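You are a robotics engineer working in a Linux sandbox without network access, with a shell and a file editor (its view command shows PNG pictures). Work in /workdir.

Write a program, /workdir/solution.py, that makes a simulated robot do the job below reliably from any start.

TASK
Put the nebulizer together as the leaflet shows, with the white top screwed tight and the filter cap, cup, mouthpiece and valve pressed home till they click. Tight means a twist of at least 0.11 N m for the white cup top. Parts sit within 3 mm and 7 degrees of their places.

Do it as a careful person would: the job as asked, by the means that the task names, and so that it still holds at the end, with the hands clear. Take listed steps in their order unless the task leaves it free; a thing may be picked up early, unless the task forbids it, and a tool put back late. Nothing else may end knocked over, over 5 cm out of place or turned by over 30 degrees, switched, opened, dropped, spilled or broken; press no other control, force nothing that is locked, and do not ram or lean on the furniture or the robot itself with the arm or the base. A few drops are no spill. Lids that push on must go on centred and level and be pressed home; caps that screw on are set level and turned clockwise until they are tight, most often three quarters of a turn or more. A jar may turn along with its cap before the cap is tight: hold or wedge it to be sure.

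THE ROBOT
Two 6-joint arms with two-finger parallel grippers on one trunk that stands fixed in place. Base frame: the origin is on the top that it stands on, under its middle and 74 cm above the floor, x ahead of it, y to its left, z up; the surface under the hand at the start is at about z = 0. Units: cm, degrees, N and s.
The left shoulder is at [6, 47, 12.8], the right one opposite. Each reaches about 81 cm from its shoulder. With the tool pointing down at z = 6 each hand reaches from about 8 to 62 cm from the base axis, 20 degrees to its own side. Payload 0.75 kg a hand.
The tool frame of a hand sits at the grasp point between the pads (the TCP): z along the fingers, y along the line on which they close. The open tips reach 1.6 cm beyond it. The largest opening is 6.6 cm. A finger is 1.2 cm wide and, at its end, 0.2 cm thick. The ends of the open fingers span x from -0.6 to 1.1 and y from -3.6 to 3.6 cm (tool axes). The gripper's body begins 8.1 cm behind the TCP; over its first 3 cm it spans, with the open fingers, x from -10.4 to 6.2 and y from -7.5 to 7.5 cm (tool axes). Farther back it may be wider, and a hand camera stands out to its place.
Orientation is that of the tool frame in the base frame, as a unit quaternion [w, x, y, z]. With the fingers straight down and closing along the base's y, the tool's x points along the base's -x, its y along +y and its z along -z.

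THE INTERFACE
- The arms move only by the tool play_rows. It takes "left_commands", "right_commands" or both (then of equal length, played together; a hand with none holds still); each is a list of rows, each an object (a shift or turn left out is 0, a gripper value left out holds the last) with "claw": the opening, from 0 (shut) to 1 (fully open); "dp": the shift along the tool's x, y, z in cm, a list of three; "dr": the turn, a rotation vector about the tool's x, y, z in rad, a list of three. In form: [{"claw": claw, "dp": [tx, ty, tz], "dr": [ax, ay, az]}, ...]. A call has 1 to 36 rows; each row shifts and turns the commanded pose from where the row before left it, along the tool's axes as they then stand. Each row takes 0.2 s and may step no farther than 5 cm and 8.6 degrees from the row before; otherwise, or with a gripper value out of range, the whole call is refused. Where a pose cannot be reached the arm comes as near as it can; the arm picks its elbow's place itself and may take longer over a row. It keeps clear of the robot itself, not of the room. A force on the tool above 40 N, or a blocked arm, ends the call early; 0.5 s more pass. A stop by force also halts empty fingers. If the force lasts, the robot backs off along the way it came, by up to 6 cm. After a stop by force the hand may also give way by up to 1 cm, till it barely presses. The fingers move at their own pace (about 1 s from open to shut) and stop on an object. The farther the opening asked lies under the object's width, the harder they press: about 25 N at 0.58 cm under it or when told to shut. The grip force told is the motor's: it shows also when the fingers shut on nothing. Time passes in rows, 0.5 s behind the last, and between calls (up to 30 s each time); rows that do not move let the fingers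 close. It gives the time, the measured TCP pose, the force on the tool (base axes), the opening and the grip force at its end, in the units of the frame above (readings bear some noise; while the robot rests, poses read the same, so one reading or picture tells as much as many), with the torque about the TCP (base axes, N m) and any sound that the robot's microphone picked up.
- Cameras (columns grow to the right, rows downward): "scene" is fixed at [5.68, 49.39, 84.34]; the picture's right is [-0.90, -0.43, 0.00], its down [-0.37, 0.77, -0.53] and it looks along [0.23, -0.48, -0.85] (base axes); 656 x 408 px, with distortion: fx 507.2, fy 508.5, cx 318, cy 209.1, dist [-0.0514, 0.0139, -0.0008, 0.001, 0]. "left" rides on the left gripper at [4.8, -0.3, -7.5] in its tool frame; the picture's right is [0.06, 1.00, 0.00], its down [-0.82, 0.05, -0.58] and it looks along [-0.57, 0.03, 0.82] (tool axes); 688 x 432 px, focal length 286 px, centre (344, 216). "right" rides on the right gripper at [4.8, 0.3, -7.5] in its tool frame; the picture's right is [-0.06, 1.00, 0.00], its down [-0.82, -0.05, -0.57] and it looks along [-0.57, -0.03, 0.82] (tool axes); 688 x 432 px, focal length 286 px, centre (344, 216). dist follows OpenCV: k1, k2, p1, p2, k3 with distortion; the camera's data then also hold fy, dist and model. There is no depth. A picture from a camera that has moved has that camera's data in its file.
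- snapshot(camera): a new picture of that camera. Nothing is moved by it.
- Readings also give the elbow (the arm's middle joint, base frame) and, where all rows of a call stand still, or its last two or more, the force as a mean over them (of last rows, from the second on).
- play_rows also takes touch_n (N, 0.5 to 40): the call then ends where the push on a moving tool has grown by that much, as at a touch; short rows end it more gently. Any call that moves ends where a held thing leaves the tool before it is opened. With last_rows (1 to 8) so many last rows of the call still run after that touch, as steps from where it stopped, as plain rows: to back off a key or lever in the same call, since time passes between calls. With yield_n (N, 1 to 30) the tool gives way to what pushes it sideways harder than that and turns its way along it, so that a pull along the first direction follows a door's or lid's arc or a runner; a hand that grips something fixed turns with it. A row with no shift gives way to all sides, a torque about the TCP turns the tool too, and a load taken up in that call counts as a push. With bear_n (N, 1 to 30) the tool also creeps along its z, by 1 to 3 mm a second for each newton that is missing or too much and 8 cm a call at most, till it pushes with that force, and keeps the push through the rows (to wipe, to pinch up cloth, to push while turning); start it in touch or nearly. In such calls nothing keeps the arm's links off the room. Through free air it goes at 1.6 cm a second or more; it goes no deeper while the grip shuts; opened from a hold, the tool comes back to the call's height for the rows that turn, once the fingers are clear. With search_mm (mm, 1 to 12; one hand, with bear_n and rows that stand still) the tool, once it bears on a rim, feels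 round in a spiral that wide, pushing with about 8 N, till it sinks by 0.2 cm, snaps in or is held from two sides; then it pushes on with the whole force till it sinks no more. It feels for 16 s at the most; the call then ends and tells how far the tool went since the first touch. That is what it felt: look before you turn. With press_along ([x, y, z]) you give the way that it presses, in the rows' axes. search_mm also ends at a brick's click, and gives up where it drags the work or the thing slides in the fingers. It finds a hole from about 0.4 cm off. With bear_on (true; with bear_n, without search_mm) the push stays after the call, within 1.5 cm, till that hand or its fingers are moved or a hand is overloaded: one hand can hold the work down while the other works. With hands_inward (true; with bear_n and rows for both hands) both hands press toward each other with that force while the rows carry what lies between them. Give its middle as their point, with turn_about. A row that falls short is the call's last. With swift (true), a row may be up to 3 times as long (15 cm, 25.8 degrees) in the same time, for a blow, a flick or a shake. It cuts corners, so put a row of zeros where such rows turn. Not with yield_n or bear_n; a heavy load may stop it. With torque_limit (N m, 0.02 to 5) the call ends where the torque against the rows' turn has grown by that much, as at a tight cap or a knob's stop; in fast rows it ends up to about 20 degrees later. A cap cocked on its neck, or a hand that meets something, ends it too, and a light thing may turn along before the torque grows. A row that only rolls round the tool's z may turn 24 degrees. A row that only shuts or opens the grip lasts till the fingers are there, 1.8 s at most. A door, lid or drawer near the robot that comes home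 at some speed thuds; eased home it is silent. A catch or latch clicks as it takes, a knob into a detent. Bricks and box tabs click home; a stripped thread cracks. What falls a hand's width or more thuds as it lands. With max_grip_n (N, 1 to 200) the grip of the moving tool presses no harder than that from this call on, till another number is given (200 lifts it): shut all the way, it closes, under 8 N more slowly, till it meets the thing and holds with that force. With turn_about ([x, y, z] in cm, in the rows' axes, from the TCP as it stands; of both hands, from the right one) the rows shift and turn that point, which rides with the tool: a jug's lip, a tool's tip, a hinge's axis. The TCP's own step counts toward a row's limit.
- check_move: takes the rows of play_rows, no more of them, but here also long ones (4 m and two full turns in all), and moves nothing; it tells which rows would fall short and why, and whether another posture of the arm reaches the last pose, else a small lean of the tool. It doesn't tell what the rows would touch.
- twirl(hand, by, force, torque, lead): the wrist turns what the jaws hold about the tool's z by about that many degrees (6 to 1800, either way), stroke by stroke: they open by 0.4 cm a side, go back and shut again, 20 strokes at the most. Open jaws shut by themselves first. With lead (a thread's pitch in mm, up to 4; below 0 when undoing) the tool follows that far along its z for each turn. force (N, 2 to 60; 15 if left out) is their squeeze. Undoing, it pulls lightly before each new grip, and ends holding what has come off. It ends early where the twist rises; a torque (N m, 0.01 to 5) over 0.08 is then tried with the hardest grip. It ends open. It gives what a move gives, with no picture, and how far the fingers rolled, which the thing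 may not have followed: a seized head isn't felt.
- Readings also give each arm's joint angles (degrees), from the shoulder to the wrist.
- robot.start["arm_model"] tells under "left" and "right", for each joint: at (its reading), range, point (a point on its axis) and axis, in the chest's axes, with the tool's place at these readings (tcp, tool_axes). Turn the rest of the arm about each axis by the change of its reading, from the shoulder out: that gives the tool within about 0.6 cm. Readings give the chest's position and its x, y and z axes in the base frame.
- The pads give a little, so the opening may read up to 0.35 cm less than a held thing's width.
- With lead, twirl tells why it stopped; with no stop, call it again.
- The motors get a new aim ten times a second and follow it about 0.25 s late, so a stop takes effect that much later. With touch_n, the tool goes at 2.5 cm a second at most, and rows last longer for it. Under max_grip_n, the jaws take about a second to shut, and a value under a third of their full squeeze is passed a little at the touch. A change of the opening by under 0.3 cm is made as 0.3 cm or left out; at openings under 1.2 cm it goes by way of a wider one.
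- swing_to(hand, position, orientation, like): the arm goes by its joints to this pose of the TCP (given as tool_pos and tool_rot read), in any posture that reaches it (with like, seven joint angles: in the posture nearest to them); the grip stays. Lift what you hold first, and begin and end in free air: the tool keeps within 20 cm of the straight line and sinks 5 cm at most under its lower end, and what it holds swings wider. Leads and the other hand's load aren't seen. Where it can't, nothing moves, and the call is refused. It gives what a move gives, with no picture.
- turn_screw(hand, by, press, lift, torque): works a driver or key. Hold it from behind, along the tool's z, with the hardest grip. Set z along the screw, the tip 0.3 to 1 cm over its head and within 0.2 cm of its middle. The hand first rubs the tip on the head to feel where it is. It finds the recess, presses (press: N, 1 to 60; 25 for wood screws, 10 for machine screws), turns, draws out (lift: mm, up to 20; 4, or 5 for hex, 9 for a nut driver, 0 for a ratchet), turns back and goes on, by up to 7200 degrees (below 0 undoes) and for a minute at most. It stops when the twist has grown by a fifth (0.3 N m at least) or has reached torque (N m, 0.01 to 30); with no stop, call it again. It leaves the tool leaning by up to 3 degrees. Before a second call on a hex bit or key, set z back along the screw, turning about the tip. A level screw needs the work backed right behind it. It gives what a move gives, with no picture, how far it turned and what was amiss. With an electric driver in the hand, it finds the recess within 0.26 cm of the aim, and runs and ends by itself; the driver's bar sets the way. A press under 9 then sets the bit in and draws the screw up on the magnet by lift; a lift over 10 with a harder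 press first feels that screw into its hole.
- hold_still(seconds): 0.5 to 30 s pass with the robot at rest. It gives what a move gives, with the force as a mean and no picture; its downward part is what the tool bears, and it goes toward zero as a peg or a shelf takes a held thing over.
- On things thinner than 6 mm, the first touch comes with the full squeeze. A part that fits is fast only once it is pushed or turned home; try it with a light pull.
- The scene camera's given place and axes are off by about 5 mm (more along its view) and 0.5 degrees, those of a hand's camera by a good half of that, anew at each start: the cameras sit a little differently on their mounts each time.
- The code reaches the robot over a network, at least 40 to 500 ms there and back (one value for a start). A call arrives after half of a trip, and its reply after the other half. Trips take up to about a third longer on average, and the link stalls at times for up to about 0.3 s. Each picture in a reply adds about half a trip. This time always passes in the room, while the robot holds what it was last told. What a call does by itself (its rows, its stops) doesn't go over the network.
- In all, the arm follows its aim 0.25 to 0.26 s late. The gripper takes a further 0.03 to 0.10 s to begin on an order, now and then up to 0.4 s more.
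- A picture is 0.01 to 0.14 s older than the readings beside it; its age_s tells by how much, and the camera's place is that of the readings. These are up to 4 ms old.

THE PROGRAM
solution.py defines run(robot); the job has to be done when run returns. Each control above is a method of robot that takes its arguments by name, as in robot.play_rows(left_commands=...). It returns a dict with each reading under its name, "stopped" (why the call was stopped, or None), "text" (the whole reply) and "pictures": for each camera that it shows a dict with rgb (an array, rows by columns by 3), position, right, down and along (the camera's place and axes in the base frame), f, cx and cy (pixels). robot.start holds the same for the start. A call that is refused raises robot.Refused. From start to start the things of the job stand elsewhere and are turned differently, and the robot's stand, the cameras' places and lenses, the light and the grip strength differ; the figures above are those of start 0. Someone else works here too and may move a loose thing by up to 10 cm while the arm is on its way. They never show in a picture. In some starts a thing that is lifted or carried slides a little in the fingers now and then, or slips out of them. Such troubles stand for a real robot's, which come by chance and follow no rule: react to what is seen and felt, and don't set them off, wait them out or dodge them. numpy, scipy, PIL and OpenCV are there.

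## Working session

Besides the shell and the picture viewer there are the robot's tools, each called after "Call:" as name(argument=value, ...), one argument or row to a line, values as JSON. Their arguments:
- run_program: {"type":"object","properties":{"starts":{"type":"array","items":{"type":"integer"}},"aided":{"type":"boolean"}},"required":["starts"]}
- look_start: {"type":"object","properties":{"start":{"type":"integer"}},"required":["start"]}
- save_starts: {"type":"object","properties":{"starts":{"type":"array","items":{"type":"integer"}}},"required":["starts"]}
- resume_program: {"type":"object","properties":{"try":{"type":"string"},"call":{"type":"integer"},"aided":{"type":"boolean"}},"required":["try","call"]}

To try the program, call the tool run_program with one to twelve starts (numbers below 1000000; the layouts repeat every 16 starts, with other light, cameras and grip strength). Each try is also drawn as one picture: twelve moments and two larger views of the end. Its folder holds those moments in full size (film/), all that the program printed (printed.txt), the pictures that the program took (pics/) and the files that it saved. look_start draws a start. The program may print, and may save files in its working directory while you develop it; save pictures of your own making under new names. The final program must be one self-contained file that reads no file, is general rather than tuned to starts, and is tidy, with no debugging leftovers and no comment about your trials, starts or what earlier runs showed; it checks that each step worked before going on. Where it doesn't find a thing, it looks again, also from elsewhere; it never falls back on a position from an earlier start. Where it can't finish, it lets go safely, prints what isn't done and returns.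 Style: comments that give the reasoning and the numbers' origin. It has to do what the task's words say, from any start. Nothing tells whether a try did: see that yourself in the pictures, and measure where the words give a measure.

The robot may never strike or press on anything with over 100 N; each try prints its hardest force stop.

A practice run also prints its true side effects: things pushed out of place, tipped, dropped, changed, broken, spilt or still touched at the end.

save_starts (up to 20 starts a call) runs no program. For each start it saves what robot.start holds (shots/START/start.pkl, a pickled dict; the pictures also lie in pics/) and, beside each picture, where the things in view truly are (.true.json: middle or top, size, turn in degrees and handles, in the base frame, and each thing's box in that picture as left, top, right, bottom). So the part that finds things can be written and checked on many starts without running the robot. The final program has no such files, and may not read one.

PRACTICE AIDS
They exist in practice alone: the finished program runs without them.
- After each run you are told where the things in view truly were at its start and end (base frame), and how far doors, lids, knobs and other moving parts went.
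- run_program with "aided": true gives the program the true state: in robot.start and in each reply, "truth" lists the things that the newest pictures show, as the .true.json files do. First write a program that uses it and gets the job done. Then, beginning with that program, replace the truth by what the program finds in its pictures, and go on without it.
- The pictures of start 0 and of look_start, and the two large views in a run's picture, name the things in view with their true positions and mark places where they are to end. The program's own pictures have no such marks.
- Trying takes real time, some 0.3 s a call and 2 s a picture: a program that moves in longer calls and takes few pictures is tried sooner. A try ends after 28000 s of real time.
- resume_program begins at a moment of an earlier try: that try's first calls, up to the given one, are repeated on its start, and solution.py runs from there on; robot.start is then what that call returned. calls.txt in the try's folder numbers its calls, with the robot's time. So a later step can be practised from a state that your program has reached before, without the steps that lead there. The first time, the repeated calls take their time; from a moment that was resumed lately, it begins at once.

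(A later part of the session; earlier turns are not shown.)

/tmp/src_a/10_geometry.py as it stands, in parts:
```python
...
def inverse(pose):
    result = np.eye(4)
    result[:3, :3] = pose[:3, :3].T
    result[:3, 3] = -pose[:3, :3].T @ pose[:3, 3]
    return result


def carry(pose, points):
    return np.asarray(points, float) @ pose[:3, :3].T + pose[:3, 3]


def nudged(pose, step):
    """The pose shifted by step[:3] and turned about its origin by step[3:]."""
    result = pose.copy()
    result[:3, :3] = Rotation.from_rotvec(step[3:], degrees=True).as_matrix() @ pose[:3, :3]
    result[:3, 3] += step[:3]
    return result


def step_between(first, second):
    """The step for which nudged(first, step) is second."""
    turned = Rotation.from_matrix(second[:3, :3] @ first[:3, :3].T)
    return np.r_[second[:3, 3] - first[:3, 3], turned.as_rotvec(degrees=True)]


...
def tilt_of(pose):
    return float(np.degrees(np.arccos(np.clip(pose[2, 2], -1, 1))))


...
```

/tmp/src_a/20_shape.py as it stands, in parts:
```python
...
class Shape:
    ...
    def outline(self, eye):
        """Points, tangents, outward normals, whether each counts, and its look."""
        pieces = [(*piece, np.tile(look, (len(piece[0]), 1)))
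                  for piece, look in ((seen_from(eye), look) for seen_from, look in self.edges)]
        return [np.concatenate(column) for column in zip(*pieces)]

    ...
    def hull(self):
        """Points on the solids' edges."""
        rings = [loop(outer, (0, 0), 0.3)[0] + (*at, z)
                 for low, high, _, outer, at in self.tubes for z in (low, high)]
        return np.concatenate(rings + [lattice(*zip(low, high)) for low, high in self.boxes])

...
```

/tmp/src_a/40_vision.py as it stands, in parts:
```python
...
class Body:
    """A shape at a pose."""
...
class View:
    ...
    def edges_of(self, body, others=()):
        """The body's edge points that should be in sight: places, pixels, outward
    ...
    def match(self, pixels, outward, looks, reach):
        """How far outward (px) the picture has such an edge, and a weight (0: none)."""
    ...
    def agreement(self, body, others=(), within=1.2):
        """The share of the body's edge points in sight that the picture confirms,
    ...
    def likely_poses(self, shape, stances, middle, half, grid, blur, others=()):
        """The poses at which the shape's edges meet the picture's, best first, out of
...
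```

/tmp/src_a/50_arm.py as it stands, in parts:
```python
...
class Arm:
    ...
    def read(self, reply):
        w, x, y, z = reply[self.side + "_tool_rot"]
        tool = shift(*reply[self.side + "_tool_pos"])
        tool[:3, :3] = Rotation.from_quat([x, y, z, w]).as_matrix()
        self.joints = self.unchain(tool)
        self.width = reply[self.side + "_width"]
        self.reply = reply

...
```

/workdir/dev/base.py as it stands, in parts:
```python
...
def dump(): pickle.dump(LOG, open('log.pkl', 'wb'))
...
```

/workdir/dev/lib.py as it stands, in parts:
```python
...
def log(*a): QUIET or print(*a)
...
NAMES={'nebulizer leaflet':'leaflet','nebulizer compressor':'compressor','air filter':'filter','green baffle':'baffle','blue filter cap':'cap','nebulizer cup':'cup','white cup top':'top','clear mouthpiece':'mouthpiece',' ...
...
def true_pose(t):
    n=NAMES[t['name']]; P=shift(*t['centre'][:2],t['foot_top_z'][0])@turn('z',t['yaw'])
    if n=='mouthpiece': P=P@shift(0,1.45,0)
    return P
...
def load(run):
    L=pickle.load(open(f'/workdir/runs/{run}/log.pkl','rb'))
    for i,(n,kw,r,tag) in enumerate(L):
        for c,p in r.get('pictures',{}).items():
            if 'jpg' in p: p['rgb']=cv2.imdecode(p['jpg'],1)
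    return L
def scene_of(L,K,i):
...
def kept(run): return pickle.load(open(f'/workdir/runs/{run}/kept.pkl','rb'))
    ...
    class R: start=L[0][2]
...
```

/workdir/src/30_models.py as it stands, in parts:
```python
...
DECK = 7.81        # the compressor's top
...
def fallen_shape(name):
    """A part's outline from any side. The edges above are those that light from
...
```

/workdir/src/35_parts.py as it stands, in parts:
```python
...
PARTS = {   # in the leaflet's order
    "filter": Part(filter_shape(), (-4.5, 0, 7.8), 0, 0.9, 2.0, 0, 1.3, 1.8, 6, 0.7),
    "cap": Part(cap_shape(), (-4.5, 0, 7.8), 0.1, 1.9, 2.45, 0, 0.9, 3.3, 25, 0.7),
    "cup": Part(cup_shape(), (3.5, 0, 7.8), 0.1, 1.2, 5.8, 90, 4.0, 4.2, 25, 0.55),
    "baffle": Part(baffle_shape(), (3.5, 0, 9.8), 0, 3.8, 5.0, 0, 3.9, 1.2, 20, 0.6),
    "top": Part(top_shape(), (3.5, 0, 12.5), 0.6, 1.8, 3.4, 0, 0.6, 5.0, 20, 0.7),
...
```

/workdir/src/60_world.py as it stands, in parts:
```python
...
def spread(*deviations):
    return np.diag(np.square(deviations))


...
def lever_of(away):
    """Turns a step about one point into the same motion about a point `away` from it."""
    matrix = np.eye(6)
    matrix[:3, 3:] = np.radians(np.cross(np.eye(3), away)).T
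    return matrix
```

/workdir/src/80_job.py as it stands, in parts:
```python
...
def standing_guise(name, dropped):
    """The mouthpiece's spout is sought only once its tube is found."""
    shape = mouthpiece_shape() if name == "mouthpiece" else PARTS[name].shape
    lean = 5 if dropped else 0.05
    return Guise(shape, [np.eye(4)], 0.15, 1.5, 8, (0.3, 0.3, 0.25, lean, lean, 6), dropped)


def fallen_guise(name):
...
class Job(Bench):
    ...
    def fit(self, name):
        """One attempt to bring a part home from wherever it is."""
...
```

View /tmp/b.png

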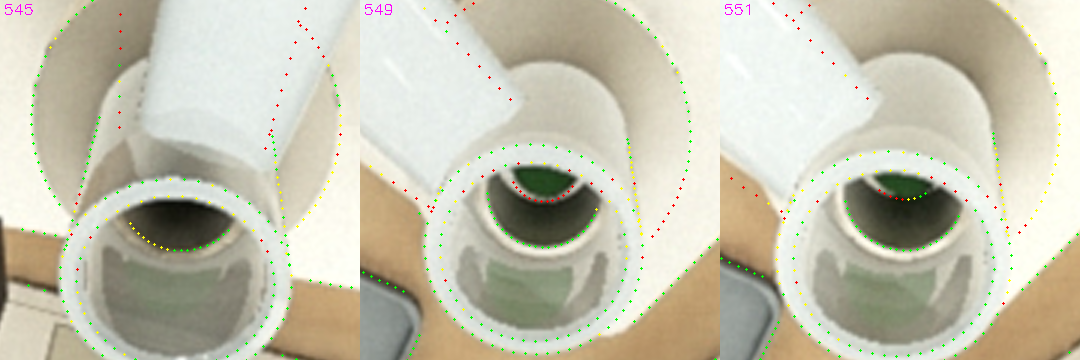

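Call:
run_program(
  starts=[100,101,102,103,104,105,106,107,108,109,110,111],
  aided=true,
)

```text
start 100: the program ran to its end; ended at 491 s after 221 calls; force stops 0; side effects: none; picture: runs/047_start100/film.png
truly, at the start (base frame, cm): nebulizer compressor middle [22.8, 1.3, 4.6], turned 152.0 degrees; air filter middle [25.9, 31.0, 1.4], turned -124.0 degrees; green baffle middle [23.4, -19.2, 2.9], turned -77.0 degrees; blue filter cap middle [22.0, 25.3, 1.6], turned -124.0 degrees; nebulizer cup middle [29.7, 24.2, 3.3], turned -124.0 degrees; white cup top middle [30.8, -17.8, 2.1], turned -77.0 degrees; clear mouthpiece middle [31.6, -25.5, 2.7], turned -77.0 degrees; orange valve middle [24.4, -26.7, 1.3], turned -77.0 degrees; gray peg tray middle [28.2, -22.2, 1.0], turned -77.0 degrees; small gray tray middle [26.8, 26.2, 0.6], turned -124.0 degrees; nebulizer leaflet middle [53.9, -0.5, 13.3], turned -94.0 degrees
truly, at the end (base frame, cm): nebulizer compressor middle [22.8, 1.3, 4.6], turned 152.0 degrees; air filter middle [29.8, 26.0, 1.4], turned -132.0 degrees; green baffle middle [17.9, -22.6, 1.3], turned -65.0 degrees; blue filter cap middle [20.4, 24.7, 1.6], turned -114.0 degrees; nebulizer cup middle [23.2, 10.9, 2.9], turned -124.0 degrees; white cup top middle [29.4, -16.1, 2.5], turned -76.0 degrees; clear mouthpiece middle [29.3, -27.4, 1.9], turned -76.0 degrees; orange valve middle [22.5, -25.6, 1.3], turned 8.0 degrees; gray peg tray middle [28.1, -22.2, 1.0], turned -77.0 degrees; blue pajama top middle [28.7, 56.9, 3.0], its own corners (two of the hem, then the upper outer ends) [[31.2, 57.9, 1.2], [28.9, 58.7, 0.1], [22.5, 65.5, 0.1], [31.7, 47.0, 1.6]], the middle of its top edge [23.7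, 54.9, 0.2], 22% lying open; small gray tray middle [26.8, 26.2, 0.6], turned -124.0 degrees; nebulizer leaflet middle [53.9, -0.5, 13.3], turned -94.0 degrees
cup 0; valve 0; cap 0; mouthpiece 81; top 9; baffle 107;

start 101: the program ran to its end; ended at 492 s after 246 calls; force stops 0; side effects: none; picture: runs/047_start101/film.png
truly, at the start (base frame, cm): nebulizer compressor middle [22.7, -2.4, 4.6], turned 50.0 degrees; air filter middle [24.3, 23.9, 1.4], turned -82.0 degrees; green baffle middle [24.6, -22.0, 2.9], turned -88.0 degrees; blue filter cap middle [25.3, 17.0, 1.6], turned -82.0 degrees; nebulizer cup middle [31.7, 21.4, 3.3], turned -82.0 degrees; white cup top middle [32.1, -22.0, 2.1], turned -88.0 degrees; clear mouthpiece middle [31.5, -29.8, 2.7], turned -88.0 degrees; orange valve middle [24.2, -29.5, 1.3], turned -88.0 degrees; gray peg tray middle [28.8, -25.9, 1.0], turned -88.0 degrees; small gray tray middle [28.3, 21.0, 0.6], turned -82.0 degrees; nebulizer leaflet middle [52.1, -11.9, 13.3], turned -95.0 degrees
truly, at the end (base frame, cm): nebulizer compressor middle [22.7, -2.4, 4.6], turned 50.0 degrees; air filter middle [16.0, 12.5, 0.9], turned -131.0 degrees; green baffle middle [24.3, -9.4, 12.2], turned -96.0 degrees; blue filter cap middle [22.9, 3.5, 9.0], turned -86.0 degrees; nebulizer cup middle [24.0, 10.3, 2.5], turned 103.0 degrees; white cup top middle [33.0, -26.4, 2.1], turned -90.0 degrees; clear mouthpiece middle [27.1, -12.4, 1.4], turned -29.0 degrees; orange valve middle [24.3, -8.8, 8.7], turned -93.0 degrees; blue pajama top middle [28.7, 51.9, 3.0], its own corners (two of the hem, then the upper outer ends) [[31.2, 52.9, 1.2], [28.9, 53.7, 0.1], [22.5, 60.5, 0.1], [31.7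, 42.0, 1.6]], the middle of its top edge [23.6, 49.9, 0.2], 22% lying open; gray peg tray middle [28.7, -26.0, 1.0], turned -88.0 degrees; nebulizer leaflet middle [52.1, -11.9, 13.3], turned -95.0 degrees; small gray tray middle [28.3, 21.0, 0.6], turned -82.0 degrees
cup 77; mouthpiece 90; valve 0; cap 0; filter 90; top 0; baffle 0;

start 102: the program ran to its end; ended at 421 s after 214 calls; force stops 0; side effects: none; picture: runs/047_start102/film.png
truly, at the start (base frame, cm): nebulizer compressor middle [30.9, -5.4, 4.6], turned 162.0 degrees; air filter middle [26.8, 20.9, 1.4], turned -92.0 degrees; green baffle middle [24.2, -22.2, 2.9], turned -93.0 degrees; blue filter cap middle [26.5, 13.9, 1.6], turned -92.0 degrees; nebulizer cup middle [33.6, 17.1, 3.3], turned -92.0 degrees; white cup top middle [31.7, -22.9, 2.1], turned -93.0 degrees; clear mouthpiece middle [30.4, -30.5, 2.7], turned -93.0 degrees; orange valve middle [23.1, -29.7, 1.3], turned -93.0 degrees; blue pajama top middle [28.7, 46.9, 3.0], its own corners (two of the hem, then the upper outer ends) [[31.2, 47.9, 1.2], [28.9, 48.7, 0.1], [22.5, 55.5, 0.1], [31.7, 37.0, 1.6]], the middle of its top edge [23.6, 44.9, 0.2], 22% lying open; gray peg tray middle [28.0, -26.4, 1.0], turned -93.0 degrees; nebulizer leaflet middle [54.9, -10.8, 13.3], turned -89.0 degrees; small gray tray middle [30.2, 17.3, 0.6], turned -92.0 degrees
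truly, at the end (base frame, cm): nebulizer compressor middle [30.9, -5.4, 4.6], turned 162.0 degrees; air filter middle [27.7, 22.7, 1.3], turned -26.0 degrees; green baffle middle [24.2, -24.3, 2.9], turned -101.0 degrees; blue filter cap middle [27.6, 11.7, 1.6], turned -5.0 degrees; nebulizer cup middle [33.5, 17.2, 3.3], turned -97.0 degrees; white cup top middle [29.5, -24.9, 2.1], turned -95.0 degrees; clear mouthpiece middle [31.2, -15.3, 1.4], turned -108.0 degrees; orange valve middle [21.6, -19.3, 1.7], turned 86.0 degrees; small gray tray middle [30.1, 17.3, 0.6], turned -92.0 degrees; blue pajama top middle [28.7, 46.9, 3.0], its own corners (two of the hem, then the upper outer ends) [[31.2, 47.9, 1.2], [28.9, 48.7, 0.1], [22.5, 55.5, 0.1], [31.7, 37.0, 1.6]], the middle of its top edge [23.6, 44.9, 0.2], 22% lying open; gray peg tray middle [27.9, -26.5, 1.0], turned -93.0 degrees; nebulizer leaflet middle [54.9, -10.8, 13.3], turned -89.0 degrees
cup 0; top 0; mouthpiece 90; valve 54; cap 180; filter 90;

start 103: the program ran to its end; ended at 440 s after 189 calls; force stops 0; side effects: none; picture: runs/047_start103/film.png
truly, at the start (base frame, cm): nebulizer compressor middle [22.3, 2.0, 4.6], turned 179.0 degrees; air filter middle [28.3, 30.4, 1.4], turned -109.0 degrees; green baffle middle [22.4, -17.3, 2.9], turned -67.0 degrees; blue filter cap middle [26.1, 23.7, 1.6], turned -109.0 degrees; nebulizer cup middle [33.8, 24.8, 3.3], turned -109.0 degrees; white cup top middle [29.5, -14.7, 2.1], turned -67.0 degrees; clear mouthpiece middle [31.6, -22.1, 2.7], turned -67.0 degrees; orange valve middle [24.7, -24.5, 1.3], turned -67.0 degrees; gray peg tray middle [27.7, -19.4, 1.0], turned -67.0 degrees; small gray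 tray middle [30.5, 25.9, 0.6], turned -109.0 degrees; nebulizer leaflet middle [56.7, -8.6, 13.3], turned -92.0 degrees
truly, at the end (base frame, cm): nebulizer compressor middle [22.3, 2.0, 4.6], turned 179.0 degrees; air filter middle [28.1, 25.2, 1.4], turned -111.0 degrees; green baffle middle [21.3, -17.4, 2.9], turned -25.0 degrees; blue filter cap middle [26.1, 23.7, 1.6], turned -108.0 degrees; nebulizer cup middle [17.8, 15.0, 2.1], turned -94.0 degrees; white cup top middle [29.8, -14.7, 2.1], turned -64.0 degrees; clear mouthpiece middle [24.3, -22.5, 2.9], turned -106.0 degrees; orange valve middle [24.7, -24.6, 1.3], turned -66.0 degrees; gray peg tray middle [27.6, -19.5, 1.0], turned -68.0 degrees; blue pajama top middle [28.7, 56.9, 3.0], its own corners (two of the hem, then the upper outer ends) [[31.2, 57.9, 1.2], [28.9, 58.7, 0.1], [22.5, 65.5, 0.1], [31.7, 47.0, 1.6]], the middle of its top edge [23.7, 54.9, 0.2], 22% lying open; nebulizer leaflet middle [56.7, -8.6, 13.3], turned -92.0 degrees; small gray tray middle [30.5, 25.9, 0.6], turned -109.0 degrees
cup 90; mouthpiece 91; baffle 0; filter 0; top 0;

start 104: the program ran to its end; ended at 433 s after 223 calls; force stops 0; side effects: none; picture: runs/047_start104/film.png
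truly, at the start (base frame, cm): nebulizer compressor middle [39.6, 2.4, 4.6], turned -173.0 degrees; air filter middle [28.4, 29.3, 1.4], turned -73.0 degrees; green baffle middle [27.9, -13.7, 2.9], turned -80.0 degrees; blue filter cap middle [30.5, 22.6, 1.6], turned -73.0 degrees; nebulizer cup middle [36.1, 27.9, 3.3], turned -73.0 degrees; white cup top middle [35.3, -12.6, 2.1], turned -80.0 degrees; clear mouthpiece middle [35.8, -20.4, 2.7], turned -80.0 degrees; orange valve middle [28.5, -21.2, 1.3], turned -80.0 degrees; gray peg tray middle [32.5, -16.9, 1.0], turned -80.0 degrees; small gray tray middle [32.8, 26.9, 0.6], turned -73.0 degrees; nebulizer leaflet middle [62.2, 4.3, 13.3], turned -88.0 degrees
truly, at the end (base frame, cm): nebulizer compressor middle [39.6, 2.4, 4.6], turned -173.0 degrees; air filter middle [28.2, 29.3, 1.4], turned -71.0 degrees; green baffle middle [30.8, -21.1, 1.3], turned 167.0 degrees; blue filter cap middle [30.3, 22.6, 1.6], turned -76.0 degrees; nebulizer cup middle [13.3, 6.1, 2.1], turned -73.0 degrees; white cup top middle [36.8, -13.0, 2.2], turned 74.0 degrees; clear mouthpiece middle [34.0, -20.7, 2.1], turned 179.0 degrees; orange valve middle [28.2, -21.3, 1.3], turned -80.0 degrees; gray peg tray middle [32.4, -17.0, 1.0], turned -80.0 degrees; blue pajama top middle [33.7, 56.9, 3.0], its own corners (two of the hem, then the upper outer ends) [[36.2, 57.9, 1.2], [33.9, 58.7, 0.1], [27.5, 65.5, 0.1], [36.7, 47.0, 1.6]], the middle of its top edge [28.7, 54.9, 0.2], 22% lying open; small gray tray middle [32.8, 26.9, 0.6], turned -73.0 degrees; nebulizer leaflet middle [62.2, 4.3, 13.3], turned -88.0 degrees
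filter 0; cap 0; baffle 97; mouthpiece 70; top 127; cup 90;

start 105: the program ran to its end; ended at 461 s after 218 calls; force stops 0; side effects: none; picture: runs/047_start105/film.png
truly, at the start (base frame, cm): nebulizer compressor middle [38.3, 9.2, 4.6], turned -80.0 degrees; air filter middle [30.1, 34.9, 1.4], turned -80.0 degrees; green baffle middle [29.6, -11.2, 2.9], turned -76.0 degrees; blue filter cap middle [31.3, 28.0, 1.6], turned -80.0 degrees; nebulizer cup middle [37.6, 32.7, 3.3], turned -80.0 degrees; white cup top middle [37.0, -9.6, 2.1], turned -76.0 degrees; clear mouthpiece middle [38.0, -17.3, 2.7], turned -76.0 degrees; orange valve middle [30.8, -18.6, 1.3], turned -76.0 degrees; gray peg tray middle [34.5, -14.1, 1.0], turned -76.0 degrees; small gray tray middle [34.1, 32.1, 0.6], turned -80.0 degrees; nebulizer leaflet middle [61.1, 17.7, 13.3], turned -95.0 degrees
truly, at the end (base frame, cm): nebulizer compressor middle [38.3, 9.2, 4.6], turned -80.0 degrees; air filter middle [33.4, 26.3, 1.4], turned -38.0 degrees; green baffle middle [30.9, -8.6, 2.9], turned -82.0 degrees; blue filter cap middle [31.3, 28.1, 1.6], turned -80.0 degrees; nebulizer cup middle [15.8, 37.6, 2.1], turned -67.0 degrees; white cup top middle [37.1, -9.8, 2.1], turned -74.0 degrees; clear mouthpiece middle [30.5, -18.3, 1.8], turned 72.0 degrees; orange valve middle [28.5, -15.7, 1.3], turned -108.0 degrees; blue pajama top middle [33.7, 61.9, 3.0], its own corners (two of the hem, then the upper outer ends) [[36.2, 62.9, 1.2], [33.9, 63.7, 0.1], [27.5, 70.5, 0.1], [36.7, 52.0, 1.6]], the middle of its top edge [28.6, 59.9, 0.2], 22% lying open; small gray tray middle [34.1, 32.1, 0.6], turned -80.0 degrees; gray peg tray middle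 [34.5, -14.1, 1.0], turned -76.0 degrees
valve 135; baffle 0; top 0; filter 0; mouthpiece 90; cup 90;

start 106: the program ran to its end; ended at 524 s after 227 calls; force stops 0; side effects: none; picture: runs/047_start106/film.png
truly, at the start (base frame, cm): nebulizer compressor middle [32.4, 4.8, 4.6], turned -8.0 degrees; air filter middle [27.2, 28.7, 1.4], turned -87.0 degrees; green baffle middle [27.5, -15.3, 2.9], turned -110.0 degrees; blue filter cap middle [27.5, 21.8, 1.6], turned -87.0 degrees; nebulizer cup middle [34.3, 25.6, 3.3], turned -87.0 degrees; white cup top middle [34.5, -18.0, 2.1], turned -110.0 degrees; clear mouthpiece middle [31.0, -25.0, 2.7], turned -110.0 degrees; orange valve middle [24.3, -22.1, 1.3], turned -110.0 degrees; gray peg tray middle [29.9, -20.4, 1.0], turned -110.0 degrees; nebulizer leaflet middle [55.3, -5.3, 13.3], turned -93.0 degrees; small gray tray middle [30.8, 25.4, 0.6], turned -87.0 degrees
truly, at the end (base frame, cm): nebulizer compressor middle [32.4, 4.8, 4.6], turned -8.0 degrees; air filter middle [26.6, 30.7, 1.6], turned -88.0 degrees; green baffle middle [29.5, -12.9, 1.5], turned -163.0 degrees; blue filter cap middle [24.8, 20.9, 1.6], turned -78.0 degrees; nebulizer cup middle [25.7, 27.9, 2.5], turned 84.0 degrees; white cup top middle [31.6, -20.8, 2.2], turned 83.0 degrees; clear mouthpiece middle [43.0, -7.3, 1.4], turned -65.0 degrees; orange valve middle [27.6, -25.7, 1.3], turned -163.0 degrees; nebulizer leaflet middle [55.3, -5.3, 13.3], turned -93.0 degrees; gray peg tray middle [30.0, -20.3, 1.0], turned -109.0 degrees; blue pajama top middle [28.7, 56.9, 3.0], its own corners (two of the hem, then the upper outer ends) [[31.2, 57.9, 1.2], [28.9, 58.7, 0.1], [22.5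, 65.5, 0.1], [31.7, 47.0, 1.6]], the middle of its top edge [23.7, 54.9, 0.2], 22% lying open; small gray tray middle [30.8, 25.4, 0.6], turned -87.0 degrees
filter 0; top 127; valve 0; cup 90; baffle 102; mouthpiece 90;

start 107: the program ran to its end; ended at 538 s after 255 calls; force stops 0; side effects: none; picture: runs/047_start107/film.png
truly, at the start (base frame, cm): nebulizer compressor middle [27.5, 3.4, 4.6], turned -18.0 degrees; air filter middle [23.4, 32.2, 1.4], turned -101.0 degrees; green baffle middle [22.0, -18.3, 2.9], turned -82.0 degrees; blue filter cap middle [22.1, 25.3, 1.6], turned -101.0 degrees; nebulizer cup middle [29.6, 27.4, 3.3], turned -101.0 degrees; white cup top middle [29.5, -17.5, 2.1], turned -82.0 degrees; clear mouthpiece middle [29.6, -25.3, 2.7], turned -82.0 degrees; orange valve middle [22.4, -25.8, 1.3], turned -82.0 degrees; gray peg tray middle [26.5, -21.7, 1.0], turned -82.0 degrees; nebulizer leaflet middle [53.2, -3.7, 13.3], turned -89.0 degrees; small gray tray middle [26.2, 28.1, 0.6], turned -101.0 degrees
truly, at the end (base frame, cm): nebulizer compressor middle [27.5, 3.4, 4.6], turned -18.0 degrees; air filter middle [24.1, 22.1, 1.3], turned 71.0 degrees; green baffle middle [19.7, -22.6, 1.3], turned -11.0 degrees; blue filter cap middle [24.9, 16.8, 1.2], turned 117.0 degrees; nebulizer cup middle [29.6, 21.6, 2.7], turned -127.0 degrees; white cup top middle [25.4, -8.6, 1.8], turned -44.0 degrees; clear mouthpiece middle [27.8, -23.9, 1.8], turned -123.0 degrees; orange valve middle [21.7, -25.6, 1.3], turned 40.0 degrees; gray peg tray middle [26.5, -21.7, 1.0], turned -82.0 degrees; small gray tray middle [26.2, 28.0, 0.6], turned -101.0 degrees; nebulizer leaflet middle [53.2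, -3.7, 13.3], turned -89.0 degrees
top 127; mouthpiece 90; filter 90; cap 180; cup 75; valve 90; baffle 98;

start 108: the program ran to its end; ended at 452 s after 227 calls; force stops 0; side effects: none; picture: runs/047_start108/film.png
truly, at the start (base frame, cm): nebulizer compressor middle [35.0, -1.2, 4.6], turned 30.0 degrees; air filter middle [30.0, 27.8, 1.4], turned -114.0 degrees; green baffle middle [28.8, -18.9, 2.9], turned -89.0 degrees; blue filter cap middle [27.2, 21.4, 1.6], turned -114.0 degrees; nebulizer cup middle [35.0, 21.8, 3.3], turned -114.0 degrees; white cup top middle [36.3, -19.1, 2.1], turned -89.0 degrees; clear mouthpiece middle [35.5, -26.8, 2.7], turned -89.0 degrees; orange valve middle [28.2, -26.4, 1.3], turned -89.0 degrees; small gray tray middle [31.8, 23.2, 0.6], turned -114.0 degrees; gray peg tray middle [32.9, -22.8, 1.0], turned -89.0 degrees; nebulizer leaflet middle [60.2, 5.1, 13.3], turned -89.0 degrees
truly, at the end (base frame, cm): nebulizer compressor middle [35.0, -1.2, 4.6], turned 30.0 degrees; air filter middle [30.5, 10.3, 1.0], turned -101.0 degrees; green baffle middle [29.6, -17.1, 2.9], turned -95.0 degrees; blue filter cap middle [27.3, 21.5, 1.6], turned -118.0 degrees; nebulizer cup middle [34.2, 26.2, 3.3], turned -112.0 degrees; white cup top middle [35.9, -19.3, 2.1], turned -89.0 degrees; clear mouthpiece middle [32.5, -14.9, 2.0], turned 165.0 degrees; orange valve middle [34.1, -5.4, 8.7], turned -160.0 degrees; gray peg tray middle [32.7, -22.9, 1.0], turned -89.0 degrees; blue pajama top middle [33.7, 51.9, 3.0], its own corners (two of the hem, then the upper outer ends) [[36.2, 52.9, 1.2], [33.9, 53.7, 0.1], [27.5, 60.5, 0.1], [36.7, 42.0, 1.6]], the middle of its top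 edge [28.7, 49.9, 0.2], 22% lying open; small gray tray middle [31.8, 23.2, 0.6], turned -114.0 degrees; nebulizer leaflet middle [60.2, 5.1, 13.3], turned -89.0 degrees
filter 0; baffle 0; valve 0; cap 0; top 0; mouthpiece 45;

start 109: the program ran to its end; ended at 435 s after 222 calls; force stops 0; side effects: none; picture: runs/047_start109/film.png
truly, at the start (base frame, cm): nebulizer compressor middle [37.0, 2.5, 4.6], turned 168.0 degrees; air filter middle [31.4, 32.5, 1.4], turned -102.0 degrees; green baffle middle [28.9, -17.4, 2.9], turned -77.0 degrees; blue filter cap middle [30.0, 25.7, 1.6], turned -102.0 degrees; nebulizer cup middle [37.5, 27.6, 3.3], turned -102.0 degrees; white cup top middle [36.3, -16.1, 2.1], turned -77.0 degrees; clear mouthpiece middle [37.2, -23.8, 2.7], turned -77.0 degrees; orange valve middle [29.9, -24.9, 1.3], turned -77.0 degrees; gray peg tray middle [33.7, -20.4, 1.0], turned -77.0 degrees; small gray tray middle [34.1, 28.3, 0.6], turned -102.0 degrees; nebulizer leaflet middle [60.9, 0.6, 13.3], turned -93.0 degrees
truly, at the end (base frame, cm): nebulizer compressor middle [37.0, 2.5, 4.6], turned 168.0 degrees; air filter middle [31.4, 32.6, 1.4], turned -105.0 degrees; green baffle middle [25.3, -6.4, 0.9], turned -76.0 degrees; blue filter cap middle [29.7, 25.7, 1.6], turned -106.0 degrees; nebulizer cup middle [39.8, 37.5, 2.4], turned 78.0 degrees; white cup top middle [36.7, -7.2, 1.7], turned -75.0 degrees; clear mouthpiece middle [37.3, -23.8, 2.7], turned -76.0 degrees; orange valve middle [37.5, -27.1, 1.7], turned -43.0 degrees; small gray tray middle [34.1, 28.3, 0.6], turned -102.0 degrees; blue pajama top middle [33.7, 56.9, 3.0], its own corners (two of the hem, then the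 upper outer ends) [[36.2, 57.9, 1.2], [33.9, 58.7, 0.1], [27.5, 65.5, 0.1], [36.7, 47.0, 1.6]], the middle of its top edge [28.6, 54.9, 0.2], 22% lying open; gray peg tray middle [33.7, -20.4, 1.0], turned -77.0 degrees; nebulizer leaflet middle [60.9, 0.6, 13.3], turned -93.0 degrees
filter 0; cap 0; baffle 97; valve 54; top 0; cup 95;

start 110: the program ran to its end; ended at 480 s after 224 calls; force stops 0; side effects: none; picture: runs/047_start110/film.png
truly, at the start (base frame, cm): nebulizer compressor middle [38.9, 7.0, 4.6], turned 148.0 degrees; air filter middle [27.6, 33.0, 1.4], turned -95.0 degrees; green baffle middle [28.3, -14.1, 2.9], turned -85.0 degrees; blue filter cap middle [27.0, 26.0, 1.6], turned -95.0 degrees; nebulizer cup middle [34.3, 28.9, 3.3], turned -95.0 degrees; white cup top middle [35.8, -13.8, 2.1], turned -85.0 degrees; clear mouthpiece middle [35.5, -21.5, 2.7], turned -85.0 degrees; orange valve middle [28.2, -21.6, 1.3], turned -85.0 degrees; small gray tray middle [30.8, 29.2, 0.6], turned -95.0 degrees; gray peg tray middle [32.6, -17.8, 1.0], turned -85.0 degrees; nebulizer leaflet middle [60.9, 12.8, 13.3], turned -89.0 degrees
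truly, at the end (base frame, cm): nebulizer compressor middle [38.9, 7.0, 4.6], turned 148.0 degrees; air filter middle [38.1, 13.8, 8.8], turned -96.0 degrees; green baffle middle [28.0, -14.3, 2.9], turned -86.0 degrees; blue filter cap middle [34.6, 15.1, 9.0], turned -91.0 degrees; nebulizer cup middle [34.4, 29.2, 3.3], turned -89.0 degrees; white cup top middle [34.9, -1.8, 1.7], turned -89.0 degrees; clear mouthpiece middle [30.1, -23.9, 2.5], turned -68.0 degrees; orange valve middle [28.0, -21.5, 1.3], turned -84.0 degrees; small gray tray middle [30.8, 29.2, 0.6], turned -95.0 degrees; nebulizer leaflet middle [60.9, 12.8, 13.3], turned -89.0 degrees; blue pajama top middle [33.7, 61.9, 3.0], its own corners (two of the hem, then the upper outer ends) [[36.2, 62.9, 1.2], [33.9, 63.7, 0.1], [27.5, 70.5, 0.1], [36.7, 52.0, 1.6]], the middle of its top edge [28.7, 59.9, 0.2], 22% lying open; gray peg tray middle [32.5, -17.9, 1.0], turned -86.0 degrees
baffle 0; mouthpiece 162; filter 0; cap 0; top 0; cup 0;

start 111: the program ran to its end; ended at 485 s after 213 calls; force stops 0; side effects: none; picture: runs/047_start111/film.png
truly, at the start (base frame, cm): nebulizer compressor middle [40.0, -6.4, 4.6], turned -104.0 degrees; air filter middle [29.2, 21.2, 1.4], turned -78.0 degrees; green baffle middle [32.7, -27.7, 2.9], turned -111.0 degrees; blue filter cap middle [30.6, 14.3, 1.6], turned -78.0 degrees; nebulizer cup middle [36.7, 19.1, 3.3], turned -78.0 degrees; white cup top middle [39.6, -30.7, 2.1], turned -111.0 degrees; clear mouthpiece middle [35.9, -37.5, 2.7], turned -111.0 degrees; orange valve middle [29.3, -34.4, 1.3], turned -111.0 degrees; gray peg tray middle [35.0, -32.8, 1.0], turned -111.0 degrees; small gray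 tray middle [33.3, 18.4, 0.6], turned -78.0 degrees; nebulizer leaflet middle [61.2, -8.2, 13.3], turned -86.0 degrees
truly, at the end (base frame, cm): nebulizer compressor middle [40.0, -6.4, 4.6], turned -104.0 degrees; air filter middle [27.4, 19.8, 1.4], turned -65.0 degrees; green baffle middle [20.9, -31.9, 0.9], turned -96.0 degrees; blue filter cap middle [32.6, -1.1, 1.6], turned -41.0 degrees; nebulizer cup middle [30.3, 21.5, 2.5], turned -121.0 degrees; white cup top middle [39.4, -30.8, 2.1], turned -113.0 degrees; clear mouthpiece middle [38.5, -17.2, 1.4], turned -59.0 degrees; orange valve middle [29.2, -34.4, 1.3], turned -121.0 degrees; gray peg tray middle [34.9, -32.9, 1.0], turned -112.0 degrees; blue pajama top middle [33.7, 46.9, 3.0], its own corners (two of the hem, then the upper outer ends) [[36.2, 47.9, 1.2], [33.9, 48.7, 0.1], [27.5, 55.5, 0.1], [36.7, 37.0, 1.6]], the middle of its top edge [28.7, 44.9, 0.2], 22% lying open; nebulizer leaflet middle [61.2, -8.2, 13.3], turned -86.0 degrees; small gray tray middle [33.3, 18.4, 0.6], turned -78.0 degrees
cup 90; cap 90; baffle 0; top 0; valve 0; mouthpiece 90;
```

```bash
cd /workdir/dev && cat > mc.py <<'E'
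"""multi-view cases: mc.py RUNPREFIX -> /workdir/dev/cases"""
from lib import *
import re
os.makedirs('cases',exist_ok=True)
for f in sorted(glob.glob(f'../runs/{sys.argv[1]}*/log.txt')):
    run=f.split('/')[2]; L=pickle.load(open(f'../runs/{run}/log.pkl','rb')); K=kept(run)
    for m in re.finditer(r'CASE (\w+) ([\d ]+)',open(f).read()):
        name=m.group(1); ids=list(map(int,m.group(2).split()))
        ts=[[x for e in L[:i+1] for x in e[2].get('truth') or [] if NAMES.get(x['name'])==name][-1] for i in ids]
        if np.ptp([t['centre'] for t in ts],axis=0).max()>0.15: print('moves',run,name); continue
        T={NAMES.get(x['name']):x for e in L[:ids[-1]+1] for x in e[2].get('truth') or []}
        pickle.dump((name,ts[-1],ids,{i:L[i] for i in ids},{i:K[i] for i in ids},T),open(f'cases/{name}_{run[:3]}_{run[-3:]}_{ids[0]}.pkl','wb'))
E
python3 mc.py 047; ls cases | wc -l; cat >> lib.py <<'E'
def case(f):
    name,t,ids,L,K,T=pickle.load(open(f,'rb')); V=[]
    for i in ids:
        for p in L[i][2]['pictures'].values(): p['rgb']=cv2.imdecode(p['jpg'],1)
        v,B=scene_of(L,K,i); V.append(v); v.side=K[i]['side']
    B.pop(name,None)
    for n in list(B):
        if n in PARTS and (T[n]['tilt']>5 or np.linalg.norm(true_pose(T[n])[:3,3]-B[n].pose[:3,3])>1.2): del B[n]
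    return name,t,V,B
def centre(name,P): return carry(P,(0,-1.42 if name=='mouthpiece' else 0,PARTS[name].height/2))
E
cat ../src/10_geometry.py; python3 - <<'E'
from lib import *
import cProfile,pstats,time
f=sorted(glob.glob('cases/mouth*'))[0]; name,t,V,B=case(f); v=V[2]; O=list(B.values())
def go():
    g=fallen_guise(name); t0=time.time()
    S=v.likely_poses(g.shape,g.stances,(*t['centre'][:2],.25),2,g.grid,g.blur,O)[:30]; t1=time.time()
    for s in S:
        b=Body(g.shape,s)
        for _ in range(3): v.fit(b,spread(*g.deviations),O)
    print(t1-t0,time.time()-t1)
go(); cProfile.run('go()','/tmp/p'); pstats.Stats('/tmp/p').sort_stats('cumtime').print_stats(14)
E
```

```text
103
"""Puts the nebulizer together in the leaflet's order: air filter, filter cap, cup,
baffle, white top, mouthpiece and valve.

The parts fit with a millimetre or two of play, while the fingertips lie several
millimetres and degrees from where they are read. So the work goes by the hand cameras.
Models of the things are laid on the edges in each picture, and a Kalman filter learns
from these fits both where the things stand and how each arm's readings err. The same
pictures tell how a part lies in the fingers, and whether anything has been moved.

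A part counts as home once the pictures show it on its seat and, if it has to be fast,
its click was heard or its tight twist was felt. Till then the step is tried again from
wherever the part has got to.
"""

import copy
from collections import namedtuple
from contextlib import suppress
from functools import partial
from itertools import product

import cv2
import numpy as np
from scipy.spatial.transform import Rotation

UP = np.array([0.0, 0.0, 1.0])


# --------------------------------------------------------------------------
# Geometry. Poses are 4 x 4 matrices; lengths are in cm, angles in degrees.
# --------------------------------------------------------------------------

def shift(x, y, z):
    pose = np.eye(4)
    pose[:3, 3] = x, y, z
    return pose


def turn(axis, degrees):
    """A turn about "x", "y" or "z"."""
    i, j = {"x": (1, 2), "y": (2, 0), "z": (0, 1)}[axis]
    cos, sin = np.cos(np.radians(degrees)), np.sin(np.radians(degrees))
    pose = np.eye(4)
    pose[i, i], pose[i, j], pose[j, i], pose[j, j] = cos, -sin, sin, cos
    return pose


def inverse(pose):
    result = np.eye(4)
    result[:3, :3] = pose[:3, :3].T
    result[:3, 3] = -pose[:3, :3].T @ pose[:3, 3]
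    return result


def carry(pose, points):
    return np.asarray(points, float) @ pose[:3, :3].T + pose[:3, 3]


def nudged(pose, step):
    """The pose shifted by step[:3] and turned about its origin by step[3:]."""
    result = pose.copy()
    result[:3, :3] = Rotation.from_rotvec(step[3:], degrees=True).as_matrix() @ pose[:3, :3]
    result[:3, 3] += step[:3]
    return result


def step_between(first, second):
    """The step for which nudged(first, step) is second."""
    turned = Rotation.from_matrix(second[:3, :3] @ first[:3, :3].T)
    return np.r_[second[:3, 3] - first[:3, 3], turned.as_rotvec(degrees=True)]


def step_count(step, length, angle):
    """Into how many pieces a step must be cut to keep each under a length and an angle."""
    return int(max(np.linalg.norm(step[:3]) / length, np.linalg.norm(step[3:]) / angle)) + 1


def heading(vector):
    return float(np.degrees(np.arctan2(vector[1], vector[0])))


def tilt_of(pose):
    return float(np.degrees(np.arccos(np.clip(pose[2, 2], -1, 1))))


def wrapped(angle, period=360.0):
    return (angle + period / 2) % period - period / 2


def lattice(xs, ys, zs):
    return np.array([(x, y, z) for x in xs for y in ys for z in zs], float)


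def unit(vectors):
    return vectors / (np.linalg.norm(vectors, axis=-1, keepdims=True) + 1e-12)


0.4769859313964844 1.9326756000518799
0.5722517967224121 2.5096957683563232
Mon Jan  4 06:30:41 2027    /tmp/p

         1919180 function calls (1916663 primitive calls) in 3.156 seconds

   Ordered by: cumulative time
   List reduced from 178 to 14 due to restriction <14>

   ncalls  tottime  percall  cumtime  percall filename:lineno(function)
        1    0.000    0.000    3.156    3.156 {built-in method builtins.exec}
        1    0.000    0.000    3.156    3.156 <string>:1(<module>)
        1    0.001    0.001    3.156    3.156 <stdin>:4(go)
       90    0.083    0.001    2.506    0.028 /workdir/src/40_vision.py:121(fit)
      839    0.063    0.000    2.423    0.003 /workdir/src/40_vision.py:54(edges_of)
     8390    0.682    0.000    1.870    0.000 /workdir/src/20_shape.py:145(hides)
   181626    0.832    0.000    0.832    0.000 {method 'reduce' of 'numpy.ufunc' objects}
      839    0.012    0.000    0.627    0.001 /workdir/src/20_shape.py:139(outline)
     3356    0.002    0.000    0.589    0.000 /workdir/src/20_shape.py:142(<genexpr>)
     2517    0.078    0.000    0.586    0.000 /workdir/src/20_shape.py:116(seen_from)
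        1    0.080    0.080    0.572    0.572 /workdir/src/40_vision.py:164(likely_poses)
    77308    0.026    0.000    0.370    0.000 {method 'max' of 'numpy.ndarray' objects}
    68079    0.024    0.000    0.358    0.000 {method 'min' of 'numpy.ndarray' objects}
```

```bash
cd /workdir/dev && cat > mg.py <<'E'
"""mg.py part/of TAG [glob]: per-view candidates for the cases"""
from lib import *
k,n=map(int,sys.argv[1].split('/')); tag=sys.argv[2]; os.makedirs('/tmp/'+tag,exist_ok=True)
for f in sorted(glob.glob('cases/'+(sys.argv[3] if len(sys.argv)>3 else '')+'*.pkl'))[k::n]:
    name,t,V,B=case(f); O=list(B.values()); out=[]
    level=DECK if t['centre'][2]>7 else 0.25
    for j,v in enumerate(V):
        for kind,g in (('s',standing_guise(name,True)),('f',fallen_guise(name))):
            for s in v.likely_poses(g.shape,g.stances,(*t['centre'][:2],level),2.05,g.grid,g.blur,O)[:g.count]:
                b=Body(g.shape,s)
                for _ in range(3):
                    lever=lever_of(b.pose[:3,3]-b.hull().mean(0)); v.fit(b,lever@spread(*g.deviations)@lever.T,O)
                share,found=v.agreement(b,O); whole=g.shape.outline(carry(inverse(b.pose),v.pose[:3,3]))[3].sum()
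                if found: out.append((j,kind,b.pose,share,found,whole))
    pickle.dump(out,open(f'/tmp/{tag}/'+f.split('/')[-1],'wb'))
E
export OMP_NUM_THREADS=1 OPENBLAS_NUM_THREADS=1; time (python3 mg.py 0/2 g1 & python3 mg.py 1/2 g1; wait); ls /tmp/g1 | wc -l
```

```text
Still running in the background as job /tmp/bash_jobs.1000/662c2e43553b (pid 11150).
```

```bash
cd /workdir/dev && cat >> lib.py <<'E'
def wrong(name,t,P):
    d=np.linalg.norm(centre(name,P)-t['centre']); dt=abs(tilt_of(P)-t['tilt'])
    if name=='filter': dt=min(dt,abs(180-tilt_of(P)-t['tilt']))
    return d,dt
E
cat > ms.py <<'E'
from lib import *
tot=np.zeros(7,int)
for f in sorted(glob.glob('cases/*.pkl')):
    name,t,*_=pickle.load(open(f,'rb')); G=pickle.load(open(f'/tmp/{sys.argv[1]}/'+f.split('/')[-1],'rb')); row=[]
    ok=lambda P: wrong(name,t,P)[0]<1.3 and wrong(name,t,P)[1]<12
    for j in range(5):
        C=[(fo-1.5*(fo/sh-fo),P) for jj,k,P,sh,fo,wh in G if jj==j and min(sh,1.6*fo/wh)>=PARTS[name].enough]
        row.append('-' if not C else 'Y' if ok(max(C,key=lambda c:c[0])[1]) else 'n')
    has=sum(ok(g[2]) for g in G); tot+=[r=='Y' for r in row]+[has>0,1]
    if set(row)!={'Y'}: print(f[6:-4],t['tilt'],''.join(row),has)
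print(tot)
E
python3 ms.py g1
```

```text
baffle_047_101_238 0 -nnnn 0
baffle_047_108_105 0 -YYYY 16
cap_047_102_178 180 nYYYY 4
cap_047_107_162 180 nYYYY 4
cap_047_111_90 90 -Y-YY 88
cup_047_100_35 0 YnYYY 10
cup_047_100_63 0 nnYYY 10
cup_047_101_24 0 nYYYn 18
cup_047_102_24 0 nnYYn 13
cup_047_102_64 0 YnYYn 13
cup_047_103_26 0 nYYYn 20
cup_047_105_28 0 YYYYn 14
cup_047_106_26 0 YnYYY 16
cup_047_107_190 75 YYnYY 51
cup_047_108_26 0 YYYYn 15
cup_047_109_44 0 nnYYn 20
cup_047_110_216 0 nYYYY 11
cup_047_110_24 0 nnYYn 9
filter_047_101_181 90 YYYnY 107
mouthpiece_047_101_35 0 nYnnn 4
mouthpiece_047_103_37 0 nYnnn 3
mouthpiece_047_103_95 91 YYYnY 10
mouthpiece_047_107_27 0 YYnnn 6
mouthpiece_047_110_101 162 nYYYY 40
mouthpiece_047_110_45 0 YYYnn 12
top_047_104_185 127 nYYnY 49
top_047_106_105 127 YYYnY 38
valve_047_105_77 135 nnnnn 0
valve_047_111_177 0 YnYYn 33
[ 86  93  96  93  88 101 103]
```

```bash
cd /workdir/dev && cat > mj.py <<'E'
"""mj.py part/of TAGIN TAGOUT [glob]: joint refinement of the candidates"""
from lib import *
k,n=map(int,sys.argv[1].split('/')); tag,out=sys.argv[2:4]; os.makedirs('/tmp/'+out,exist_ok=True)
USE=eval(os.environ.get('USE','(0,2,3)'))
def reconcile(views,body,O):
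    for size in (1,0.5,0.25):
        lever=lever_of(body.pose[:3,3]-body.hull().mean(0)); doubt=lever@spread(0.3,0.3,0.3,7,7,7)@lever.T*size**2; noise=lever@spread(0.08,0.08,0.08,1,1,1)@lever.T
        A,b=np.linalg.inv(doubt),0
        for v in views:
            s=Body(body.shape,body.pose); I=v.fit(s,doubt+noise,O); step=step_between(body.pose,s.pose)
            M=np.linalg.inv(np.eye(6)+I@noise); A=A+M@I; b=b+M@(I+np.linalg.inv(doubt+noise))@step
        body.pose=nudged(body.pose,np.linalg.solve(A,b))
    st=[]
    for v in views:
        s=Body(body.shape,body.pose); v.fit(s,noise,O); step=step_between(body.pose,s.pose)
        _,px,o,_,looks=v.edges_of(s,O); d,w=v.match(px,o,looks,2); whole=s.shape.outline(carry(inverse(s.pose),v.pose[:3,3]))[3].sum()
        st.append(dict(px=px,d=d,w=w,looks=looks,whole=whole,agree=v.agreement(s,O),sur=step@np.linalg.solve(noise,step)))
    return st
for f in sorted(glob.glob('cases/'+(sys.argv[4] if len(sys.argv)>4 else '')+'*.pkl'))[k::n]:
    name,t,V,B=case(f); O=list(B.values()); G=pickle.load(open(f'/tmp/{tag}/'+f.split('/')[-1],'rb')); SH={'s':standing_guise(name,True).shape,'f':fallen_shape(name)}
    G=sorted((g for g in G if g[0] in USE and g[3]>=PARTS[name].enough-0.1),key=lambda g:-(g[4]-1.5*(g[4]/g[3]-g[4]))); C=[]
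    for g in G:
        if not any(g[1]==c[1] and np.linalg.norm((g[2]-c[2])[:3,3])<1 and g[2][:3,2]@c[2][:3,2]>0.96 and (name!='mouthpiece' or g[2][:3,1]@c[2][:3,1]>0.96) for c in C): C.append(g)
    C=[c for c in C if c[1]=='s'][:3]+[c for c in C if c[1]=='f'][:12]; R=[]
    for c in C:
        b=Body(SH[c[1]],c[2]); st=reconcile([V[j] for j in USE],b,O); R.append((c[1],b.pose,b.hull()[:,2].min(),st))
    pickle.dump(R,open(f'/tmp/{out}/'+f.split('/')[-1],'wb'))
E
cat > me.py <<'E'
from lib import *
def sc0(s): 
    sh,fo=s['agree']; return fo-1.5*(fo/sh-fo) if fo else -1.5*len(s['d'])
def sc1(s):
    if not len(s['d']): return 0
    px=s['px']; dens=np.exp(-np.sum((px[:,None]-px)**2,2)/2/1.5**2).sum(1); L=(1/dens); f=(s['w']>0)&(np.abs(s['d'])<1.2)
    return L[f].sum()-1.5*L[~f].sum()
sc=globals()[sys.argv[2]]; n=0; tot=0
for f in sorted(glob.glob(f'/tmp/{sys.argv[1]}/*.pkl')):
    name,t,*_=pickle.load(open('cases/'+f.split('/')[-1],'rb')); R=pickle.load(open(f,'rb')); level=DECK if t['centre'][2]>7 else 0.2
    ok=lambda P: wrong(name,t,P)[0]<1.3 and wrong(name,t,P)[1]<12
    S=sorted(((sum(sc(s) for s in st),ok(P),k,P,low,st) for k,P,low,st in R),key=lambda x:-x[0])
    good=next((s for s in S if s[1]),None); bad=next((s for s in S if not s[1]),None); n+=bool(S) and S[0][1]; tot+=1
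    d=lambda s: '-' if s is None else '%4.0f %s t%3.0f low %5.2f sh %s sur %4.1f'%(s[0],s[2],tilt_of(s[3]),s[4]-level,' '.join('%.2f'%x['agree'][0] for x in s[5]),sum(x['sur'] for x in s[5]))
    if '-a' in sys.argv or good is None or (bad and bad[0]>0.6*good[0]): print('%-24s %3d'%(f.split('/')[-1][:-4],t['tilt']),'Y' if S and S[0][1] else 'n',d(good),'|',d(bad))
print(n,tot)
E
export OMP_NUM_THREADS=1 OPENBLAS_NUM_THREADS=1; time (python3 mj.py 0/2 g1 j1 & python3 mj.py 1/2 g1 j1; wait); python3 me.py j1 sc0;  python3 me.py j1 sc1
```

```text
cap_047_107_162          180 Y  384 f t176 low  0.05 sh 0.71 0.96 0.93 sur  6.3 |  248 s t  0 low  0.01 sh 0.86 0.98 0.94 sur  0.1
filter_047_102_206        90 Y  142 f t 86 low  0.02 sh 0.88 0.81 0.94 sur  1.5 |  136 f t108 low  0.00 sh 0.87 0.85 0.88 sur  0.6
mouthpiece_047_100_157    81 Y  438 f t 81 low  0.16 sh 0.99 0.94 0.99 sur  0.2 |  264 f t 83 low -2.16 sh 0.99 0.74 0.91 sur  1.8
mouthpiece_047_101_35      0 n - |  153 s t  0 low  0.14 sh 0.75 0.68 0.76 sur  0.4
mouthpiece_047_102_121    90 Y  429 f t 89 low -0.21 sh 0.96 0.97 0.97 sur  0.2 |  290 f t 90 low -0.20 sh 0.96 0.93 0.93 sur  0.2
mouthpiece_047_103_37      0 n - |  136 s t  0 low  0.14 sh 0.71 0.70 0.74 sur  0.3
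mouthpiece_047_103_95     91 Y  408 f t 91 low  0.55 sh 0.99 0.99 0.93 sur  7.1 |  288 f t 93 low -0.71 sh 0.98 0.86 0.88 sur  8.3
mouthpiece_047_104_157    70 Y  425 f t 70 low  0.21 sh 0.99 0.96 0.96 sur  0.2 |  328 f t 70 low -1.35 sh 0.92 0.90 0.98 sur  0.3
mouthpiece_047_108_219    45 Y  361 f t 45 low  0.13 sh 0.94 0.91 1.00 sur  1.4 |  267 f t136 low -0.74 sh 0.91 0.83 0.89 sur  0.2
mouthpiece_047_110_101   162 Y  399 f t162 low  0.26 sh 0.98 0.99 0.98 sur  1.3 |  384 s t 18 low  0.24 sh 0.93 0.90 0.94 sur  0.2
mouthpiece_047_110_45      0 Y  373 f t  1 low  0.12 sh 0.93 0.94 0.93 sur  0.8 |  278 s t  1 low  0.13 sh 0.83 0.76 0.91 sur  0.4
mouthpiece_047_111_205    90 Y  422 f t 89 low -0.25 sh 0.99 0.92 0.95 sur  0.4 |  276 f t 90 low -2.53 sh 0.86 0.80 0.94 sur  0.7
top_047_100_185            9 Y  477 s t  9 low  0.20 sh 0.97 0.99 1.00 sur  0.2 |  298 f t 40 low -0.85 sh 0.98 0.87 0.96 sur  1.4
top_047_104_185          127 Y  348 f t127 low  0.02 sh 1.00 1.00 1.00 sur  0.7 |  276 f t 54 low  0.15 sh 0.98 0.78 1.00 sur  0.2
valve_047_105_77         135 n  152 f t127 low  0.05 sh 0.99 0.74 0.86 sur  0.1 |  184 f t169 low  0.75 sh 0.99 0.95 0.87 sur  0.1
100 103
cap_047_107_162          180 Y  161 f t176 low  0.05 sh 0.71 0.96 0.93 sur  6.3 |  141 s t  0 low  0.01 sh 0.86 0.98 0.94 sur  0.1
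filter_047_102_206        90 Y   60 f t 86 low  0.02 sh 0.88 0.81 0.94 sur  1.5 |   56 f t108 low  0.00 sh 0.87 0.85 0.88 sur  0.6
mouthpiece_047_101_35      0 n - |   75 s t  0 low  0.14 sh 0.75 0.68 0.76 sur  0.4
mouthpiece_047_102_121    90 Y  215 f t 89 low -0.21 sh 0.96 0.97 0.97 sur  0.2 |  134 f t 90 low -0.20 sh 0.96 0.93 0.93 sur  0.2
mouthpiece_047_103_37      0 n - |   61 s t  0 low  0.14 sh 0.71 0.70 0.74 sur  0.3
mouthpiece_047_103_95     91 Y  200 f t 91 low  0.55 sh 0.99 0.99 0.93 sur  7.1 |  145 f t 93 low -0.71 sh 0.98 0.86 0.88 sur  8.3
mouthpiece_047_104_157    70 Y  203 f t 70 low  0.21 sh 0.99 0.96 0.96 sur  0.2 |  159 f t 70 low -1.35 sh 0.92 0.90 0.98 sur  0.3
mouthpiece_047_108_219    45 Y  184 f t 45 low  0.13 sh 0.94 0.91 1.00 sur  1.4 |  143 f t136 low -0.74 sh 0.91 0.83 0.89 sur  0.2
mouthpiece_047_110_101   162 n  201 f t162 low  0.26 sh 0.98 0.99 0.98 sur  1.3 |  225 s t 18 low  0.24 sh 0.93 0.90 0.94 sur  0.2
mouthpiece_047_110_45      0 Y  172 f t  1 low  0.12 sh 0.93 0.94 0.93 sur  0.8 |  136 s t  1 low  0.13 sh 0.83 0.76 0.91 sur  0.4
mouthpiece_047_111_205    90 Y  212 f t 89 low -0.25 sh 0.99 0.92 0.95 sur  0.4 |  131 f t 90 low -2.53 sh 0.86 0.80 0.94 sur  0.7
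top_047_104_185          127 Y  182 f t127 low  0.02 sh 1.00 1.00 1.00 sur  0.7 |  139 f t 54 low  0.15 sh 0.98 0.78 1.00 sur  0.2
valve_047_105_77         135 n   78 f t127 low  0.05 sh 0.99 0.74 0.86 sur  0.1 |   92 f t169 low  0.75 sh 0.99 0.95 0.87 sur  0.1
99 103
real	2m1.225s
user	3m56.796s
sys	0m0.296s
```

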